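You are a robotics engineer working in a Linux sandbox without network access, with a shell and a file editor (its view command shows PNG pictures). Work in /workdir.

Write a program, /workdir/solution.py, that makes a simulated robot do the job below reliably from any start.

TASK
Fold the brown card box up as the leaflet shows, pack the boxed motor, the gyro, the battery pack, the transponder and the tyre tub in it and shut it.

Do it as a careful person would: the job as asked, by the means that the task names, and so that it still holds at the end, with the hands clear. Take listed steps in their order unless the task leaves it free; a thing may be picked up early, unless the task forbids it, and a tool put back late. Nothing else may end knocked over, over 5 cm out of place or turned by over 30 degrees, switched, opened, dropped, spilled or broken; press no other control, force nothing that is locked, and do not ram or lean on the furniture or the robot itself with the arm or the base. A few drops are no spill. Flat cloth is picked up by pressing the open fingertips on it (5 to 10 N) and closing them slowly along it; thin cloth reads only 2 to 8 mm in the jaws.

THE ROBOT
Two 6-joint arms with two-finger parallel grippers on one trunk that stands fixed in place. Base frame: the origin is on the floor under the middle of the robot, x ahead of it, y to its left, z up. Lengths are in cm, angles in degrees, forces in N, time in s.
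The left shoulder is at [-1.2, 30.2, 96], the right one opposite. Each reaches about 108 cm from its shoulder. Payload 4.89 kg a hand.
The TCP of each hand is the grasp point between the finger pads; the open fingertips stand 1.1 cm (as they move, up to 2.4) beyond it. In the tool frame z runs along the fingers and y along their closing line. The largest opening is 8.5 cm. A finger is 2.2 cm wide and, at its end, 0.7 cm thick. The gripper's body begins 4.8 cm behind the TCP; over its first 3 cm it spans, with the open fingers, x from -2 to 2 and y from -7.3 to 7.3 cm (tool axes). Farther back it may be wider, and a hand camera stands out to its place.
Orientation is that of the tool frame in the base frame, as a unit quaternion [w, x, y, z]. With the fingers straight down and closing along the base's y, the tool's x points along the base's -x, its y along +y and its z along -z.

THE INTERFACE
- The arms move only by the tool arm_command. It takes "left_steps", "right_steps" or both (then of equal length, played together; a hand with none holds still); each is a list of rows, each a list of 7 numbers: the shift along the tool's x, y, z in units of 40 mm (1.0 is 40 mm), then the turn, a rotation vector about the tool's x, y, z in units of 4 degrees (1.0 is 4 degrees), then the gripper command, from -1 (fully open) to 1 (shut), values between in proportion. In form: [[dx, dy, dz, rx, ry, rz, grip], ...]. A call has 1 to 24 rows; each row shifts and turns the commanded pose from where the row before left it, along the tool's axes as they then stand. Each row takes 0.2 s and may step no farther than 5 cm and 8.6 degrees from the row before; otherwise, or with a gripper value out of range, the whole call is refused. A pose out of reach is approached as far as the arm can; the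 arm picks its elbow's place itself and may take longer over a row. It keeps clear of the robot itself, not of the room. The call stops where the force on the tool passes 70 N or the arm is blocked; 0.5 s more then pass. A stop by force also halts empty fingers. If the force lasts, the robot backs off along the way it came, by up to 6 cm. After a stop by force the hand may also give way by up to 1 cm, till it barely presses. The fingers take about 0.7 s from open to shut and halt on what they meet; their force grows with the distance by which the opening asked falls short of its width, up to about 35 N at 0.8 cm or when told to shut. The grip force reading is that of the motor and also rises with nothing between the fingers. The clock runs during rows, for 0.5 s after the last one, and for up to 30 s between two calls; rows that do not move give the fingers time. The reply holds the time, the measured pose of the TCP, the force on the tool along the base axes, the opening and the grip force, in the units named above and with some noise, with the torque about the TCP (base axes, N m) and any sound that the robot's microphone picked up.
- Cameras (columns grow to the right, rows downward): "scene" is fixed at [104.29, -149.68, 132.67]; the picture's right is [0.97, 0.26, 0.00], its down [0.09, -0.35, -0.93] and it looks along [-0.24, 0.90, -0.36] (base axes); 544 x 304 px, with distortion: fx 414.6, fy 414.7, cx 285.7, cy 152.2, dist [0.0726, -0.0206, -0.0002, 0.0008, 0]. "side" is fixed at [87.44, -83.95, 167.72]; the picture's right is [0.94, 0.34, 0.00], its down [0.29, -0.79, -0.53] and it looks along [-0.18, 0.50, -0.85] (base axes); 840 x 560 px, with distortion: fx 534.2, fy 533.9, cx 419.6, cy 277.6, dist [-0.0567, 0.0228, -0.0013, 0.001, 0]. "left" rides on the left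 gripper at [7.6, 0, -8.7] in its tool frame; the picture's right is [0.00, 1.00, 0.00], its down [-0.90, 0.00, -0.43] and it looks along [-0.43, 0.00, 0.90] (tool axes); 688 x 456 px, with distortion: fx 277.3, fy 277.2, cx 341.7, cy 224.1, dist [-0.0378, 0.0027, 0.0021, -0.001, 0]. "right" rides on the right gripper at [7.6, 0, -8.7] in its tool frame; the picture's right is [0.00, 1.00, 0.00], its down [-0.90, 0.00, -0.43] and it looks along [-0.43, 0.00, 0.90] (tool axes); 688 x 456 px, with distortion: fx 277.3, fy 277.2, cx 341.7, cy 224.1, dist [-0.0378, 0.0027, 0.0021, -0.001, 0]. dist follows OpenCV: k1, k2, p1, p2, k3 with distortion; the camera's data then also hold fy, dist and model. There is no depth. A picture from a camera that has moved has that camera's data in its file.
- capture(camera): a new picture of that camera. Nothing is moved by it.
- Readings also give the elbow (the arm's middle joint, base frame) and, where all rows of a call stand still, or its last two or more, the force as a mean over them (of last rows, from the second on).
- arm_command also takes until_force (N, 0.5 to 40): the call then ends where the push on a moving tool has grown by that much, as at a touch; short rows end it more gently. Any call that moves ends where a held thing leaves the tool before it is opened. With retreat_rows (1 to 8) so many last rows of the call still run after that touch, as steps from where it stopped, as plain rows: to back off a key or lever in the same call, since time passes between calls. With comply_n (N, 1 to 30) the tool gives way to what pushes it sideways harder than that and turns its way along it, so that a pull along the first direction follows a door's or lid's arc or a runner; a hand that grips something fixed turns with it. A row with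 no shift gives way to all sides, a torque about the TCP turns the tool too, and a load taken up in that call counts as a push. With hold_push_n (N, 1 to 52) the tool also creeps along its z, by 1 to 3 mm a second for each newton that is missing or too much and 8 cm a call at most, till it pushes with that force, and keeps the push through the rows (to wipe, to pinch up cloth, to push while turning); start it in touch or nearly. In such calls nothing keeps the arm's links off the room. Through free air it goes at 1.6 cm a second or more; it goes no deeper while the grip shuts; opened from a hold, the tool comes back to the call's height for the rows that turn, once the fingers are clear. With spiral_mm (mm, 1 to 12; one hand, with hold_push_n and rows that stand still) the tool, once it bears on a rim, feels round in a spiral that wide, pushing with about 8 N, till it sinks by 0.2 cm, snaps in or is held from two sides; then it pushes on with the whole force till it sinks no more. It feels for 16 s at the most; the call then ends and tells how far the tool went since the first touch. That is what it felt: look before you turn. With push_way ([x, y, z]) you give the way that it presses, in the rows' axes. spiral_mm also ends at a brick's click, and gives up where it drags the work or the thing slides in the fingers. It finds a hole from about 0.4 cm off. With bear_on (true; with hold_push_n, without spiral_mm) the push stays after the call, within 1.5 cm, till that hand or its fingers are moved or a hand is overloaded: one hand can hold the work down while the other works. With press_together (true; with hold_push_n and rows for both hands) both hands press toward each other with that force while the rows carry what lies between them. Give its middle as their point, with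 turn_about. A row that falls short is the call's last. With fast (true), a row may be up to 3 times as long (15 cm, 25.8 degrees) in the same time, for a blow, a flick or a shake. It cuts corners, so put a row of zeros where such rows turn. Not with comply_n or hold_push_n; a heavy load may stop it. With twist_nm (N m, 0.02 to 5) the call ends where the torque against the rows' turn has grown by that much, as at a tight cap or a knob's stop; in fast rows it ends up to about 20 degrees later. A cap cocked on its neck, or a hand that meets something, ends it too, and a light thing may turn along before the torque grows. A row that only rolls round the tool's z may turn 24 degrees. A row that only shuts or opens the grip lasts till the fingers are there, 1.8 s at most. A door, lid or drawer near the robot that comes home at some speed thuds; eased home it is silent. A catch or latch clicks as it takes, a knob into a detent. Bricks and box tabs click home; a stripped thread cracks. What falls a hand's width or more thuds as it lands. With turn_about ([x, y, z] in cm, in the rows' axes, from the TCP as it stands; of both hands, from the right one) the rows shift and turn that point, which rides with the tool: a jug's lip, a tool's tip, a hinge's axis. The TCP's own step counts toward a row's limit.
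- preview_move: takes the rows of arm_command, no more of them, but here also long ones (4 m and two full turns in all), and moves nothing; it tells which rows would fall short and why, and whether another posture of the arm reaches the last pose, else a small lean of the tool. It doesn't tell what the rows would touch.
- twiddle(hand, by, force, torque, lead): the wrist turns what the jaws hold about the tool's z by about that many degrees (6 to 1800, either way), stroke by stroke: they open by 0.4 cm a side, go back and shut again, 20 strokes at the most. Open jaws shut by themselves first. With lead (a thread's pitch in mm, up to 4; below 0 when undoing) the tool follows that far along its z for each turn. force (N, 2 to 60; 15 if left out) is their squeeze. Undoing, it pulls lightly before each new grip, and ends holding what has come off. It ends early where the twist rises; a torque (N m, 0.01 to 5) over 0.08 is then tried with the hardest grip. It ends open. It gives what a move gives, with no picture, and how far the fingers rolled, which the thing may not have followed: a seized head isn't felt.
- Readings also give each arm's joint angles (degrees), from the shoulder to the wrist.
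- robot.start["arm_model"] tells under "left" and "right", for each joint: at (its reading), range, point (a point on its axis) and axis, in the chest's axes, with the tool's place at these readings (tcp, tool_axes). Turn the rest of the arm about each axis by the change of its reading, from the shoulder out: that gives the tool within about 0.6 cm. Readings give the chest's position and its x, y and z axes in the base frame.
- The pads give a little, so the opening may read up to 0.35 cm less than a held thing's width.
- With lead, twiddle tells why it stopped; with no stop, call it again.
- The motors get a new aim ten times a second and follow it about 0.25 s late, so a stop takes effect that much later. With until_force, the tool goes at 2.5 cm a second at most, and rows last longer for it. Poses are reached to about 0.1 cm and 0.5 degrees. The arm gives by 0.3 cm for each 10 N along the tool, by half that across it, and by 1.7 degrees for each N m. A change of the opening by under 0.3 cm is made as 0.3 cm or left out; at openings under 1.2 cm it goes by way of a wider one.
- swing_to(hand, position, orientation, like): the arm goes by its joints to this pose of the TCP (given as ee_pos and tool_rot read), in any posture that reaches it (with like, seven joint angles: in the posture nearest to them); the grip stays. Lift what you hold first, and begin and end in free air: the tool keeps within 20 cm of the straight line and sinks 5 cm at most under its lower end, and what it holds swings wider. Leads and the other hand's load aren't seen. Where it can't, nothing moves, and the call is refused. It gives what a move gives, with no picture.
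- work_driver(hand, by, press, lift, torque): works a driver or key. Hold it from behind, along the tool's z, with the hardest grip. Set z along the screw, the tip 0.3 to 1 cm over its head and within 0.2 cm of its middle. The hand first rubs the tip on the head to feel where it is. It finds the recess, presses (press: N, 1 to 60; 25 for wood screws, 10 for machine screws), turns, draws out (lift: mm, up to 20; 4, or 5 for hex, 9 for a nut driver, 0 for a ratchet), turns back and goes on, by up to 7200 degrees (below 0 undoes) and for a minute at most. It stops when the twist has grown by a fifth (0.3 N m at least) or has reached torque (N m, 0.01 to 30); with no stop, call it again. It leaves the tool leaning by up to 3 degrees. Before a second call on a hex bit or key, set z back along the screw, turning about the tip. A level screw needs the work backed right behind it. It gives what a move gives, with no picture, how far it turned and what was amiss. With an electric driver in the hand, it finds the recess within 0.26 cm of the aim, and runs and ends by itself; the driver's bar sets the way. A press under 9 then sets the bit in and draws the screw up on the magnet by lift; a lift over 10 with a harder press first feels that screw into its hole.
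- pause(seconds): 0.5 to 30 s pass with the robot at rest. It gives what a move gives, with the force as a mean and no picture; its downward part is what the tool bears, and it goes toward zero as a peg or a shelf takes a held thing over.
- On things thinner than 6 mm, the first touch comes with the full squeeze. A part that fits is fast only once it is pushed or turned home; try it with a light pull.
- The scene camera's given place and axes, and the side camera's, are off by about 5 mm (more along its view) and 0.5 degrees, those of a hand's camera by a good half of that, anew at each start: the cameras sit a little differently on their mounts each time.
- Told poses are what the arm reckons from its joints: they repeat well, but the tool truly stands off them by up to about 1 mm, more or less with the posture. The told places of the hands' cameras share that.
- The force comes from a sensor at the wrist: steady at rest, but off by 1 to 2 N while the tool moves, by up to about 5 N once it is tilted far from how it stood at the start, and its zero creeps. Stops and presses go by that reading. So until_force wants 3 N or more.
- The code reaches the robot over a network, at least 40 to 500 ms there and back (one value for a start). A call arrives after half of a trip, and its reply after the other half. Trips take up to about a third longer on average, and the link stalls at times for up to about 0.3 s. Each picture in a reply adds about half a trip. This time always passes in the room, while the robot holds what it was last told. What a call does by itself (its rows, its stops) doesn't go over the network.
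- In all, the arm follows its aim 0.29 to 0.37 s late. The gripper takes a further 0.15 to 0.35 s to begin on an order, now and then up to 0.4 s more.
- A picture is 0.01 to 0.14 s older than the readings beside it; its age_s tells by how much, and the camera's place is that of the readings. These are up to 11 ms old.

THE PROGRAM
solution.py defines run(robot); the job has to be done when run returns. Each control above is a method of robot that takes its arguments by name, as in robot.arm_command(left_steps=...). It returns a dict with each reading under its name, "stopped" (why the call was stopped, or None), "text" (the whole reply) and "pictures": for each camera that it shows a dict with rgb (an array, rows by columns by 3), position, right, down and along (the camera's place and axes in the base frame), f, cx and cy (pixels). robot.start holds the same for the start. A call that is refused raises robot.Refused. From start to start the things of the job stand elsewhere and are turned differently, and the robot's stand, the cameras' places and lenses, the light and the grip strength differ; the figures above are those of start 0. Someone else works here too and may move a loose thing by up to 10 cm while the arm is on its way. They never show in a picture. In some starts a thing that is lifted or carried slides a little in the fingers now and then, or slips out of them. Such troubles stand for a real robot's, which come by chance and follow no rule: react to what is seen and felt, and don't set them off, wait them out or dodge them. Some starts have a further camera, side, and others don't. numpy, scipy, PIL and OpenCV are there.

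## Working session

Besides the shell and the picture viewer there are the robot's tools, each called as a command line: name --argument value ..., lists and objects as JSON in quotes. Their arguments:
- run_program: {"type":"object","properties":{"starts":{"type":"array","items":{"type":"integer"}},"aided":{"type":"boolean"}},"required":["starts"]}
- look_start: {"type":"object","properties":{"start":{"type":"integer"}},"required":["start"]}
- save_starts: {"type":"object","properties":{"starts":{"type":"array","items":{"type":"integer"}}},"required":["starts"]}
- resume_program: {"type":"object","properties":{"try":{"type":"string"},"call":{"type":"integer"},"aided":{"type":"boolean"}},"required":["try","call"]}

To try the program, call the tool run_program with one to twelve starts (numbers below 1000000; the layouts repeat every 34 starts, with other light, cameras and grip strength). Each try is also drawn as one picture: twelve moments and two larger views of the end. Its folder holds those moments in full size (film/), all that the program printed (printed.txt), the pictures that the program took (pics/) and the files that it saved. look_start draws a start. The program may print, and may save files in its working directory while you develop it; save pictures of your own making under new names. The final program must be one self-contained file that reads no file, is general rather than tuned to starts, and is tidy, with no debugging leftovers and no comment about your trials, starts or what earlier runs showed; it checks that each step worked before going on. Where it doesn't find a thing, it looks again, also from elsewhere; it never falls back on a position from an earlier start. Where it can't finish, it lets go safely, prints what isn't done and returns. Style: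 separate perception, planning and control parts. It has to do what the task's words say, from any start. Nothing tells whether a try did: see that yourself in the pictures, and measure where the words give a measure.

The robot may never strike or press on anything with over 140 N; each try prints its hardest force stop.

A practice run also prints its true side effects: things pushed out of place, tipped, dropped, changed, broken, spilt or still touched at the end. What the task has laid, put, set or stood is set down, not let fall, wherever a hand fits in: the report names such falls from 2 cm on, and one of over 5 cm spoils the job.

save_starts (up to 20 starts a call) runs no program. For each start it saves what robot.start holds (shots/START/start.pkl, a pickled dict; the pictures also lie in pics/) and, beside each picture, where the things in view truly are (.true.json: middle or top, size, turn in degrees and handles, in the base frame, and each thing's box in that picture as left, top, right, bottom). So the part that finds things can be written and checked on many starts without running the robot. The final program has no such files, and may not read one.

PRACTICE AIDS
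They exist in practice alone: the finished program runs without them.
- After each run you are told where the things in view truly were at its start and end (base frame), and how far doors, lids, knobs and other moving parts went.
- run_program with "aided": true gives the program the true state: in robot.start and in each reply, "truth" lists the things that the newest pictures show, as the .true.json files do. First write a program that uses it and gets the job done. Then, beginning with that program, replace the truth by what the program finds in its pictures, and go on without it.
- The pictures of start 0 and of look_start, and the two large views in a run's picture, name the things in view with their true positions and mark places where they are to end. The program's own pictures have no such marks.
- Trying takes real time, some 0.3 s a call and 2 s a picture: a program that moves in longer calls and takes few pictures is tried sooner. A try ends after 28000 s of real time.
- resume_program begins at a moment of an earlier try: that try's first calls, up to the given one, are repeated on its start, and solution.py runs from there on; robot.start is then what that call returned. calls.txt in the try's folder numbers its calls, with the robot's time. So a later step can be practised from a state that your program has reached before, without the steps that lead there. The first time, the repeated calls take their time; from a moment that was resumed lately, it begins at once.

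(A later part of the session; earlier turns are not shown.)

```bash
cd /workdir && ls -la src dev && wc -l src/*.py && cat dev/mk.sh
```

```text
dev:
total 100
drwxr-xr-x 2 agent agent 4096 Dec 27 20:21 .
drwxr-xr-x 9 agent agent 4096 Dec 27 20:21 ..
-rw-r--r-- 1 agent agent 6057 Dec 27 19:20 dbg.py
-rw-r--r-- 1 agent agent  631 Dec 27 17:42 e1.py
-rw-r--r-- 1 agent agent 1357 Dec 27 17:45 e2.py
-rw-r--r-- 1 agent agent  861 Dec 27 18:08 e3.py
-rw-r--r-- 1 agent agent  418 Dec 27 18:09 e4.py
-rw-r--r-- 1 agent agent  896 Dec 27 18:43 e5.py
-rw-r--r-- 1 agent agent  216 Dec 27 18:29 e6.py
-rw-r--r-- 1 agent agent 1899 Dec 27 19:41 e7.py
-rw-r--r-- 1 agent agent  618 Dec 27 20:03 e8.py
-rw-r--r-- 1 agent agent 1287 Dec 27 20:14 e9.py
-rw-r--r-- 1 agent agent 4468 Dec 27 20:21 fake.py
-rw-r--r-- 1 agent agent 3579 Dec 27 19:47 feas.py
-rw-r--r-- 1 agent agent 1053 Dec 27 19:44 layouts.py
-rw-r--r-- 1 agent agent 1497 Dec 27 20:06 ld.py
-rwxr-xr-x 1 agent agent  174 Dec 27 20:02 mk.sh
-rw-r--r-- 1 agent agent 1274 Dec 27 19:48 scan.py
-rw-r--r-- 1 agent agent  348 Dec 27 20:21 sub.py
-rw-r--r-- 1 agent agent 1447 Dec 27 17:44 vis.py
-rw-r--r-- 1 agent agent 7473 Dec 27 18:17 xlib.py

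src:
total 124
drwxr-xr-x 2 agent agent  4096 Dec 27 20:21 .
drwxr-xr-x 9 agent agent  4096 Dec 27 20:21 ..
-rw-r--r-- 1 agent agent  3245 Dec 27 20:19 a_geometry.py
-rw-r--r-- 1 agent agent  6328 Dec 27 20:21 b_box.py
-rw-r--r-- 1 agent agent 10247 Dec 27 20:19 c_arm.py
-rw-r--r-- 1 agent agent 20509 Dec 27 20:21 d_perception.py
-rw-r--r-- 1 agent agent 12353 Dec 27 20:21 e_strokes.py
-rw-r--r-- 1 agent agent 11735 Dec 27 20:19 f_planning.py
-rw-r--r-- 1 agent agent 11134 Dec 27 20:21 f_planning_places.py
-rw-r--r-- 1 agent agent 11920 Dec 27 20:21 g_control.py
-rw-r--r-- 1 agent agent 14416 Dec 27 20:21 h_job.py
   112 src/a_geometry.py
   156 src/b_box.py
   217 src/c_arm.py
   376 src/d_perception.py
   233 src/e_strokes.py
   240 src/f_planning.py
   211 src/f_planning_places.py
   239 src/g_control.py
   287 src/h_job.py
  2071 total
#!/bin/bash
cd /workdir; python - "$@" <<'P'
import sys,glob
open('solution.py','w').write('\n\n'.join(open(f).read() for f in sorted(glob.glob('src/*.py'))+sys.argv[1:]))
P
```

```bash
cd /workdir && cat src/a_geometry.py src/b_box.py src/c_arm.py
```

```text
"""Folds the card box as its leaflet shows, packs the five parts in it and shuts it.

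Lengths are in cm, angles in degrees and forces in N; poses are 4 x 4 matrices.
"""
import itertools
import re
from dataclasses import dataclass
from functools import cache, cached_property

import cv2
import numpy as np
from scipy.optimize import least_squares
from scipy.spatial.transform import Rotation

X, Y, Z = np.eye(3)
HANDS = ("left", "right")


class Trouble(Exception):
    """A step that cannot be done or did not work."""


# ======================================================================================
# Geometry
# ======================================================================================

def sin(degrees):
    return np.sin(np.radians(degrees))


def cos(degrees):
    return np.cos(np.radians(degrees))


def bearing(vector):
    return float(np.degrees(np.arctan2(vector[1], vector[0])))


def heading(degrees):
    return np.array([cos(degrees), sin(degrees), 0.0])


def wrapped(degrees, period=360.0):
    return (degrees + period / 2) % period - period / 2


def unit(vector):
    vector = np.asarray(vector, float)
    return vector / np.linalg.norm(vector)


def turn(axis, degrees):
    return cv2.Rodrigues(unit(axis) * np.radians(degrees))[0]


def pose(position, rotation=np.eye(3)):
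    result = np.eye(4)
    result[:3, :3], result[:3, 3] = rotation, position
    return result


def swing(point, axis, degrees):
    """The motion that turns space about the line through point."""
    rotation = turn(axis, degrees)
    return pose(point - rotation @ point, rotation)


def frame(z, y):
    """The rotation with this z axis whose y axis lies nearest to y."""
    z = unit(z)
    y = unit(y - z * np.dot(y, z))
    return np.column_stack([np.cross(y, z), y, z])


def carry(motion, points):
    return np.asarray(points, float) @ motion[:3, :3].T + motion[:3, 3]


def shifted(place, by):
    return pose(place[:3, 3] + by, place[:3, :3])


def moved_on_table(place, change):
    """The place shifted along its own x and y, and turned about the upright."""
    return place @ pose((change[0], change[1], 0), turn(Z, change[2]))


def border(corners, spacing):
    """Points along a polygon's sides, with the direction of the side at each."""
    corners = np.asarray(corners, float)
    points, directions = [], []
    for start, end in zip(corners, np.roll(corners, -1, 0)):
        count = max(1, round(np.linalg.norm(end - start) / spacing))
        points.append(start + np.outer((np.arange(count) + 0.5) / count, end - start))
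        directions.append(np.tile(unit(end - start), (count, 1)))
    return np.concatenate(points), np.concatenate(directions)


def turn_between(start, end):
    """The rotation vector, in degrees and in the axes of start, that leads to end."""
    return np.degrees(Rotation.from_matrix(start[:3, :3].T @ end[:3, :3]).as_rotvec())


def gap(start, end):
    return np.linalg.norm(end[:3, 3] - start[:3, 3]), np.linalg.norm(turn_between(start, end))


def blend(start, end, share):
    rotation = Rotation.from_rotvec(np.radians(turn_between(start, end)) * share).as_matrix()
    return pose(start[:3, 3] + share * (end[:3, 3] - start[:3, 3]), start[:3, :3] @ rotation)


# ======================================================================================
# Model of the box and of the parts
# ======================================================================================
# The box's frame lies on the table under the middle of its floor: y points to the lid and
# x to the right side. Panels are given as they lie in the flat blank.

CARD = 0.3
CREASE_HEIGHT = CARD / 2
SIDE_X, SIDE_EDGE = 9.65, 14.8
EAR_Y, EAR_END = 7.07, 13.05
WALL_Y, WALL_HEIGHT = 7.4, 5.12
TOP_Y, INNER_Y, INNER_END = 12.5, 13.2, 18.2
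LID_Y, FLAP_Y, FLAP_END = 12.52, 26.3, 30.6
WING_X, WING_EDGE = 9.2, 13.6


@dataclass
class Panel:
    """The panel hangs on its parent by a crease through hinge and lies beyond it toward outward."""
    parent: str
    hinge: np.ndarray
    outward: np.ndarray
    outline: list

    @cached_property
    def axis(self):
        return np.cross(self.outward, Z)

    @cached_property
    def rim(self):
        """Points along the outline, halfway through the card, with the outline's direction at each."""
        return border([(x, y, CREASE_HEIGHT) for x, y in self.outline], 0.6)

    @cached_property
    def free_rim(self):
        points, directions = self.rim
        free = (points - self.hinge) @ self.outward > 0.6
        return points[free], directions[free]

    @cached_property
    def dots(self):
        """Points spread over the panel."""
        corners = np.float32(self.outline)
        spans = [np.linspace(low + 0.3, high - 0.3, 2 + int((high - low) / 3.5))
                 for low, high in zip(corners.min(0), corners.max(0))]
        return np.array([(x, y, CREASE_HEIGHT) for x, y in itertools.product(*spans)
                         if cv2.pointPolygonTest(corners, (float(x), float(y)), True) > 0.2])


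def box_panels():
    def panel(parent, x, y, outward, outline):
        return Panel(parent, np.array([x, y, CREASE_HEIGHT]), outward, outline)

    def strip(half_width, start, end, end_half_width=None):
        last = end_half_width or half_width
        return [(-half_width, start), (half_width, start), (last, end), (-last, end)]

    panels = {
        "floor": panel(None, 0, 0, X, strip(SIDE_X, -WALL_Y, WALL_Y)),
        "front": panel("floor", 0, -WALL_Y, -Y, strip(SIDE_X, -WALL_Y, -TOP_Y)),
        "top": panel("front", 0, -TOP_Y, -Y, strip(9.35, -TOP_Y, -INNER_Y)),
        "inner": panel("top", 0, -INNER_Y, -Y, strip(9.35, -INNER_Y, -INNER_END, 9.1)),
        "back": panel("floor", 0, WALL_Y, Y, strip(SIDE_X, WALL_Y, LID_Y)),
        "lid": panel("back", 0, LID_Y, Y, strip(WING_X, LID_Y, FLAP_Y)),
        "flap": panel("lid", 0, FLAP_Y, Y, strip(8.8, FLAP_Y, FLAP_END, 7.6)),
    }
    for side, sign in SIDES.items():
        panels[side] = panel("floor", sign * SIDE_X, 0, sign * X, [
            (sign * x, y) for x, y in ((SIDE_X, -EAR_Y), (SIDE_EDGE, -EAR_Y), (SIDE_EDGE, EAR_Y), (SIDE_X, EAR_Y))])
        for end, way in ENDS.items():
            panels[f"{side} {end} ear"] = panel(side, sign * SIDE_X, way * EAR_Y, way * Y, [
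                (sign * x, way * y) for x, y in ((10.1, EAR_Y), (14.7, EAR_Y), (14.55, 11.1), (13.4, EAR_END),
                                                 (10.1, EAR_END))])
        panels[f"{side} wing"] = panel("lid", sign * WING_X, 21, sign * X, [
            (sign * x, y) for x, y in ((WING_X, 12.9), (11.7, 14.5), (WING_EDGE, 17.8), (WING_EDGE, 24.05),
                                       (WING_X, 25.75))])
    return panels


SIDES = {"left": -1, "right": 1}
ENDS = {"front": -1, "back": 1}
PANELS = box_panels()


def hanging_on(name):
    """The panel and all that turn with it."""
    return [name] + [below for child, panel in PANELS.items() if panel.parent == name for below in hanging_on(child)]


def sprung_back(folded):
    """The angle at which a crease rests after it was folded so far."""
    return max(0.0, 0.58 * (folded - 8))


@dataclass
class Box:
    """Where the box stands and how far each crease is folded."""
    place: np.ndarray
    folds: dict

    def folded(self, folds):
        return Box(self.place, {**self.folds, **folds})

    def at(self, place):
        return Box(place, self.folds)

    def dots(self):
        motions = self.motions()
        return np.concatenate([carry(motions[name], panel.dots) for name, panel in PANELS.items()])

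    def rim(self):
        motions = self.motions()
        return np.concatenate([carry(motions[name], panel.rim[0][::2]) for name, panel in PANELS.items()])

    def motions(self):
        """For each panel, what takes it from the flat blank's axes to the base frame."""
        motions = {None: self.place}
        for name, panel in PANELS.items():
            motions[name] = motions[panel.parent] @ swing(panel.hinge, panel.axis, self.folds.get(name, 0.0))
        return motions

    def blocks(self, without=()):
        motions = self.motions()
        return [block(motions[name], (*np.min(panel.outline, 0), 0), (*np.max(panel.outline, 0), CARD))
                for name, panel in PANELS.items() if name not in without]


@dataclass(frozen=True)
class Part:
    """A thing to pack: its length, width and height, the range of its hue and how vivid it is at least."""
    name: str
    size: tuple
    hues: tuple
    vividness: float
    is_round: bool = False

    @cached_property
    def corners(self):
        if self.is_round:
            foot = [self.size[0] / 2 * heading(angle) for angle in range(0, 360, 20)]
        else:
            foot = [np.multiply(self.size, (x, y, 0)) / 2 for x in (-1, 1) for y in (-1, 1)]
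        return np.concatenate([foot, foot + self.size[2] * Z])

    def matched(self, place, like):
        """The same place, turned as near to like as the part's symmetry allows."""
        angle = 0.0 if self.is_round else wrapped(bearing(place[:3, 0]) - bearing(like[:3, 0]), 180)
        return pose(place[:3, 3], turn(Z, angle) @ like[:3, :3])

    def block(self, place):
        return block(place, self.corners.min(0), self.corners.max(0))


PARTS = (Part("boxed motor", (4.8, 3.0, 2.4), (182, 215), 0.65), Part("gyro", (4.2, 3.2, 2.0), (12, 37), 0.8),
         Part("battery pack", (5.0, 2.6, 2.5), (130, 181), 0.33), Part("transponder", (4.6, 2.8, 2.0), (230, 285), 0.45),
         Part("tyre tub", (4.4, 4.4, 2.3), (41, 66), 0.55, is_round=True))
# ======================================================================================
# Model of the arms and the room
# ======================================================================================

TABLE_HEIGHT = 74.0
OPEN = 8.5
PAD_HALF_WIDTH, FINGER_THICKNESS = 1.1, 0.7
UPPER_ARM, FOREARM, SHOULDER_SHIFT, WRIST_SHIFT, WRIST_LINK, TOOL_LENGTH = 42.5, 39.2, 13.8, 13.35, 10.0, 24.21
MIRROR = {"left": -1.0, "right": 1.0}
SHOULDER = {"left": np.array([6.0, 42.0, 96.0]), "right": np.array([6.0, -42.0, 96.0])}
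JOINT_LOW = np.array([-120.0, -70.0, 16.0, -55.0, 14.0, -171.0])
JOINT_HIGH = np.array([120.0, 100.0, 143.0, 262.0, 164.0, 171.0])
FINGER_BALLS = 4
CAMERA_PLACE, CLEAR_SIGHT = np.array([7.6, 0.0, -8.7]), 11.5


def other(hand):
    return HANDS[1 - HANDS.index(hand)]


def tip_length(width):
    """How far the fingertips stand beyond the TCP at this opening."""
    return np.sqrt(5.715 ** 2 - (np.asarray(width) / 2 - 0.54) ** 2) - 3.25


@dataclass
class Waypoint:
    """A pose of the TCP with the opening of the fingers."""
    place: np.ndarray
    width: float

    def moved(self, motion):
        return Waypoint(motion @ self.place, self.width)

    def shifted(self, by):
        return Waypoint(shifted(self.place, by), self.width)

    def opened(self, width):
        return Waypoint(self.place, width)

    def drawn_back(self, by):
        return self.shifted(-by * self.place[:3, 2])

    def rolled(self):
        """The same grip with the two fingers changed over."""
        return Waypoint(self.place @ pose(np.zeros(3), turn(Z, 180)), self.width)


def fingertip_at(point, along, closing, width, finger=0):
    """Puts the end of one pad (finger 1 or -1), or the middle between them (0), at a point."""
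    rotation = frame(along, closing)
    return Waypoint(pose(point - rotation @ [0, finger * width / 2, tip_length(width)], rotation), width)


def refined_together(paths, step, angle):
    """Paths of one length, with waypoints added in step so that none lies farther than step or angle from the last."""
    results = [[path[0]] for path in paths]
    for index in range(len(paths[0]) - 1):
        legs = [path[index:index + 2] for path in paths]
        count = int(np.max([np.divide(gap(start.place, end.place), (step, angle)) for start, end in legs]) - 1e-6) + 1
        for result, (start, end) in zip(results, legs):
            result += [Waypoint(blend(start.place, end.place, share), start.width + share * (end.width - start.width))
                       for share in np.arange(1, count) / count] + [end]
    return results


def refined(path, step, angle):
    return refined_together([path], step, angle)[0]


def arm_plane(hand, swivel):
    """The way that the arm points, and the way from it to the robot's middle."""
    angle = MIRROR[hand] * swivel
    zero = np.zeros_like(angle)
    return (np.stack([cos(angle), sin(angle), zero], -1),
            MIRROR[hand] * np.stack([-sin(angle), cos(angle), zero], -1))


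def arm_chain(hand, joints):
    """Points and directions along the arm, and the TCP's poses, for rows of six joint angles."""
    out, inward = arm_plane(hand, joints[:, 0])

    def pointing(angle):
        return out * sin(angle)[:, None] + Z * cos(angle)[:, None]

    pitch = joints[:, 1] + joints[:, 2] - joints[:, 3] + 90
    link = pointing(pitch)
    elbow = SHOULDER[hand] + UPPER_ARM * pointing(joints[:, 1])
    wrist = elbow + FOREARM * pointing(joints[:, 1] + joints[:, 2])
    along = pointing(pitch + 90) * sin(joints[:, 4:5]) + inward * cos(joints[:, 4:5])
    roll = MIRROR[hand] * joints[:, 5:6]
    x_axis = -link * cos(roll) - np.cross(along, link) * sin(roll)
    places = np.tile(np.eye(4), (len(joints), 1, 1))
    places[:, :3, :3] = np.stack([x_axis, np.cross(along, x_axis), along], -1)
    places[:, :3, 3] = wrist + WRIST_SHIFT * inward + WRIST_LINK * link + TOOL_LENGTH * along
    return elbow, wrist, inward, link, places


def joints_for(hand, places, slack=0.0):
    """Joint angles for poses of the TCP; rows of NaN where the arm cannot work in comfort."""
    places = np.asarray(places)
    along = places[:, :3, 2]
    centre = places[:, :3, 3] - TOOL_LENGTH * along - SHOULDER[hand]
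    with np.errstate(invalid="ignore"):
        aside = np.arcsin(WRIST_SHIFT / np.hypot(centre[:, 0], centre[:, 1]))
        swivel = np.degrees(MIRROR[hand] * np.arctan2(centre[:, 1], centre[:, 0]) - aside)
        out, inward = arm_plane(hand, swivel)
        pitch = np.degrees(np.arctan2((along * out).sum(1), along[:, 2])) - 90
        link = out * sin(pitch)[:, None] + Z * cos(pitch)[:, None]
        wrist = centre - WRIST_LINK * link
        ahead, above = (wrist * out).sum(1), wrist[:, 2]
        elbow = np.degrees(np.arccos((ahead ** 2 + above ** 2 - UPPER_ARM ** 2 - FOREARM ** 2)
                                     / (2 * UPPER_ARM * FOREARM)))
        lift = np.degrees(np.arctan2(ahead, above)
                          - np.arctan2(FOREARM * sin(elbow), UPPER_ARM + FOREARM * cos(elbow)))
        x_axis = places[:, :3, 0]
        roll = np.arctan2(-(x_axis * np.cross(along, link)).sum(1), -(x_axis * link).sum(1))
        joints = np.stack([swivel, lift, elbow, (lift + elbow - pitch + 166.5) % 360 - 76.5,
                           np.degrees(np.arccos((along * inward).sum(1))),
                           MIRROR[hand] * np.degrees(roll)], -1)
        fine = ((joints > JOINT_LOW - slack) & (joints < JOINT_HIGH + slack)).all(1) & (ahead > 20 - slack / 4)
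    joints[~fine] = np.nan
    return joints


def gripper_balls(widths):
    """Balls in the tool frame that cover the gripper and its camera; the fingers come first."""
    half, tip = widths / 2, tip_length(widths)
    knuckle, crank = (half + 2.3, tip - 4.9), (5.6 + 0.24 * half, -6.4 - 0.56 * half)
    paired = [(half + 0.5, tip - 1.0, 1.15), (half + 0.9, tip - 3.0, 1.4), (*knuckle, 1.8), (*crank, 1.3),
              ((knuckle[0] + crank[0]) / 2, (knuckle[1] + crank[1]) / 2, 1.5), (2.0, -7.2, 2.4)]
    balls = [(0, side * y, z, radius) for y, z, radius in paired for side in (1, -1)]
    balls += [(0, 0, z, 4.1) for z in (-11.5, -15.0, -19.5, -24.2, -27.0)]
    balls += [(-4.4, 0, -10.3, 2.6), (5.2, 0, -11.3, 1.4), (8.3, 0, -10.0, 2.3)]
    centres = np.stack([np.stack(np.broadcast_arrays(widths, *ball[:3])[1:], -1) for ball in balls], 1)
    return centres, np.array([ball[3] for ball in balls])


def arm_balls(hand, joints, widths):
    """Centres (postures x balls x 3) and radii of balls that cover the whole arm."""
    elbow, wrist, inward, link, places = arm_chain(hand, joints)
    local, radii = gripper_balls(np.broadcast_to(np.asarray(widths, float), len(joints)))
    gripper = np.einsum("nij,nkj->nki", places[:, :3, :3], local) + places[:, None, :3, 3]
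    shoulder = np.broadcast_to(SHOULDER[hand], elbow.shape)
    links = [(wrist + WRIST_SHIFT * inward + at * link, 4.2) for at in (-2.5, 2.0, 6.0)]
    links += [(wrist + at * inward, 4.3) for at in (-2.5, 3.0, 8.0)]
    links += [(wrist + share * (elbow - wrist), 4.6) for share in np.arange(0.14, 0.9, 0.14)]
    links += [(elbow + at * inward, 6.4) for at in (0.0, 6.0, 12.0, 17.5)]
    links += [(elbow + share * (shoulder - elbow) + SHOULDER_SHIFT * inward, 6.2) for share in (0.2, 0.4, 0.6, 0.8, 1.0)]
    links += [(shoulder, 8.0), (shoulder - 10 * Z, 8.0)]
    return (np.concatenate([gripper, np.stack([centre for centre, _ in links], 1)], 1),
            np.concatenate([radii, [radius for _, radius in links]]))


def block(place, low, high):
    """A cuboid given by two corners in the axes of place: its middle's pose and its half sizes."""
    low, high = np.asarray(low, float), np.asarray(high, float)
    return place @ pose((low + high) / 2), np.abs(high - low) / 2


def block_clearance(balls, blocks):
    """For each posture, the least distance between its balls and the blocks."""
    centres, radii = balls
    least = np.full(len(centres), np.inf)
    for place, half in blocks:
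        outside = np.maximum(np.abs((centres - place[:3, 3]) @ place[:3, :3]) - half, 0)
        least = np.minimum(least, (np.sqrt((outside ** 2).sum(-1)) - radii).min(1))
    return least


def ball_clearance(balls, others):
    """For each posture, the least distance between its balls and all postures of the others."""
    centres, radii = balls
    far, far_radii = others[0].reshape(-1, 3), np.tile(others[1], len(others[0]))
    least = []
    for part in np.array_split(centres, 1 + centres.size * len(far) // 6_000_000):
        squares = (part ** 2).sum(-1)[..., None] + (far ** 2).sum(-1) - 2 * part @ far.T
        least.append(((np.sqrt(np.maximum(squares, 0)) - far_radii).min(2) - radii).min(1))
    return np.concatenate(least)


@dataclass
class Room:
    """The table's frame has its origin at a front corner, x along the front edge and y toward the wall."""
    table: np.ndarray
    leaflet: np.ndarray

    LENGTH, DEPTH, WALL = 100.0, 50.0, 50.2
    LEAFLET_SIZE, LEAFLET_LEAN = (42.0, 30.4), 18.0

    @property
    def top(self):
        return self.table[2, 3]

    def inside(self, points):
        """How far points lie inside the rim of the table top."""
        x, y, _ = np.moveaxis(carry(np.linalg.inv(self.table), points), -1, 0)
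        return np.minimum(np.minimum(x, self.LENGTH - x), np.minimum(y, self.DEPTH - y))

    def fixtures(self):
        width, height = self.LEAFLET_SIZE
        sheet = self.leaflet @ pose(np.zeros(3), turn(X, -self.LEAFLET_LEAN))
        return [block(self.table, (-150, self.WALL, -100), (250, self.WALL + 50, 200)),
                block(sheet, (-width / 2, 0, 0), (width / 2, 15, height))]

    def slab(self):
        return block(self.table, (0, 0, -4), (self.LENGTH, self.DEPTH, 0))

    def clearance(self, balls):
        """The least distance of each posture from the wall, the leaflet, the table and the chest."""
        centres, radii = balls
        above_table = 3 * ((centres[:, FINGER_BALLS:, 2] - radii[FINGER_BALLS:]).min(1) - self.top)
        chest = [block(np.eye(4), (-11, -57, 60), (20, 57, 79.8))]
        return np.minimum.reduce([above_table, block_clearance(balls, self.fixtures()),
                                  block_clearance((centres[:, :-2], radii[:-2]), chest)])
```

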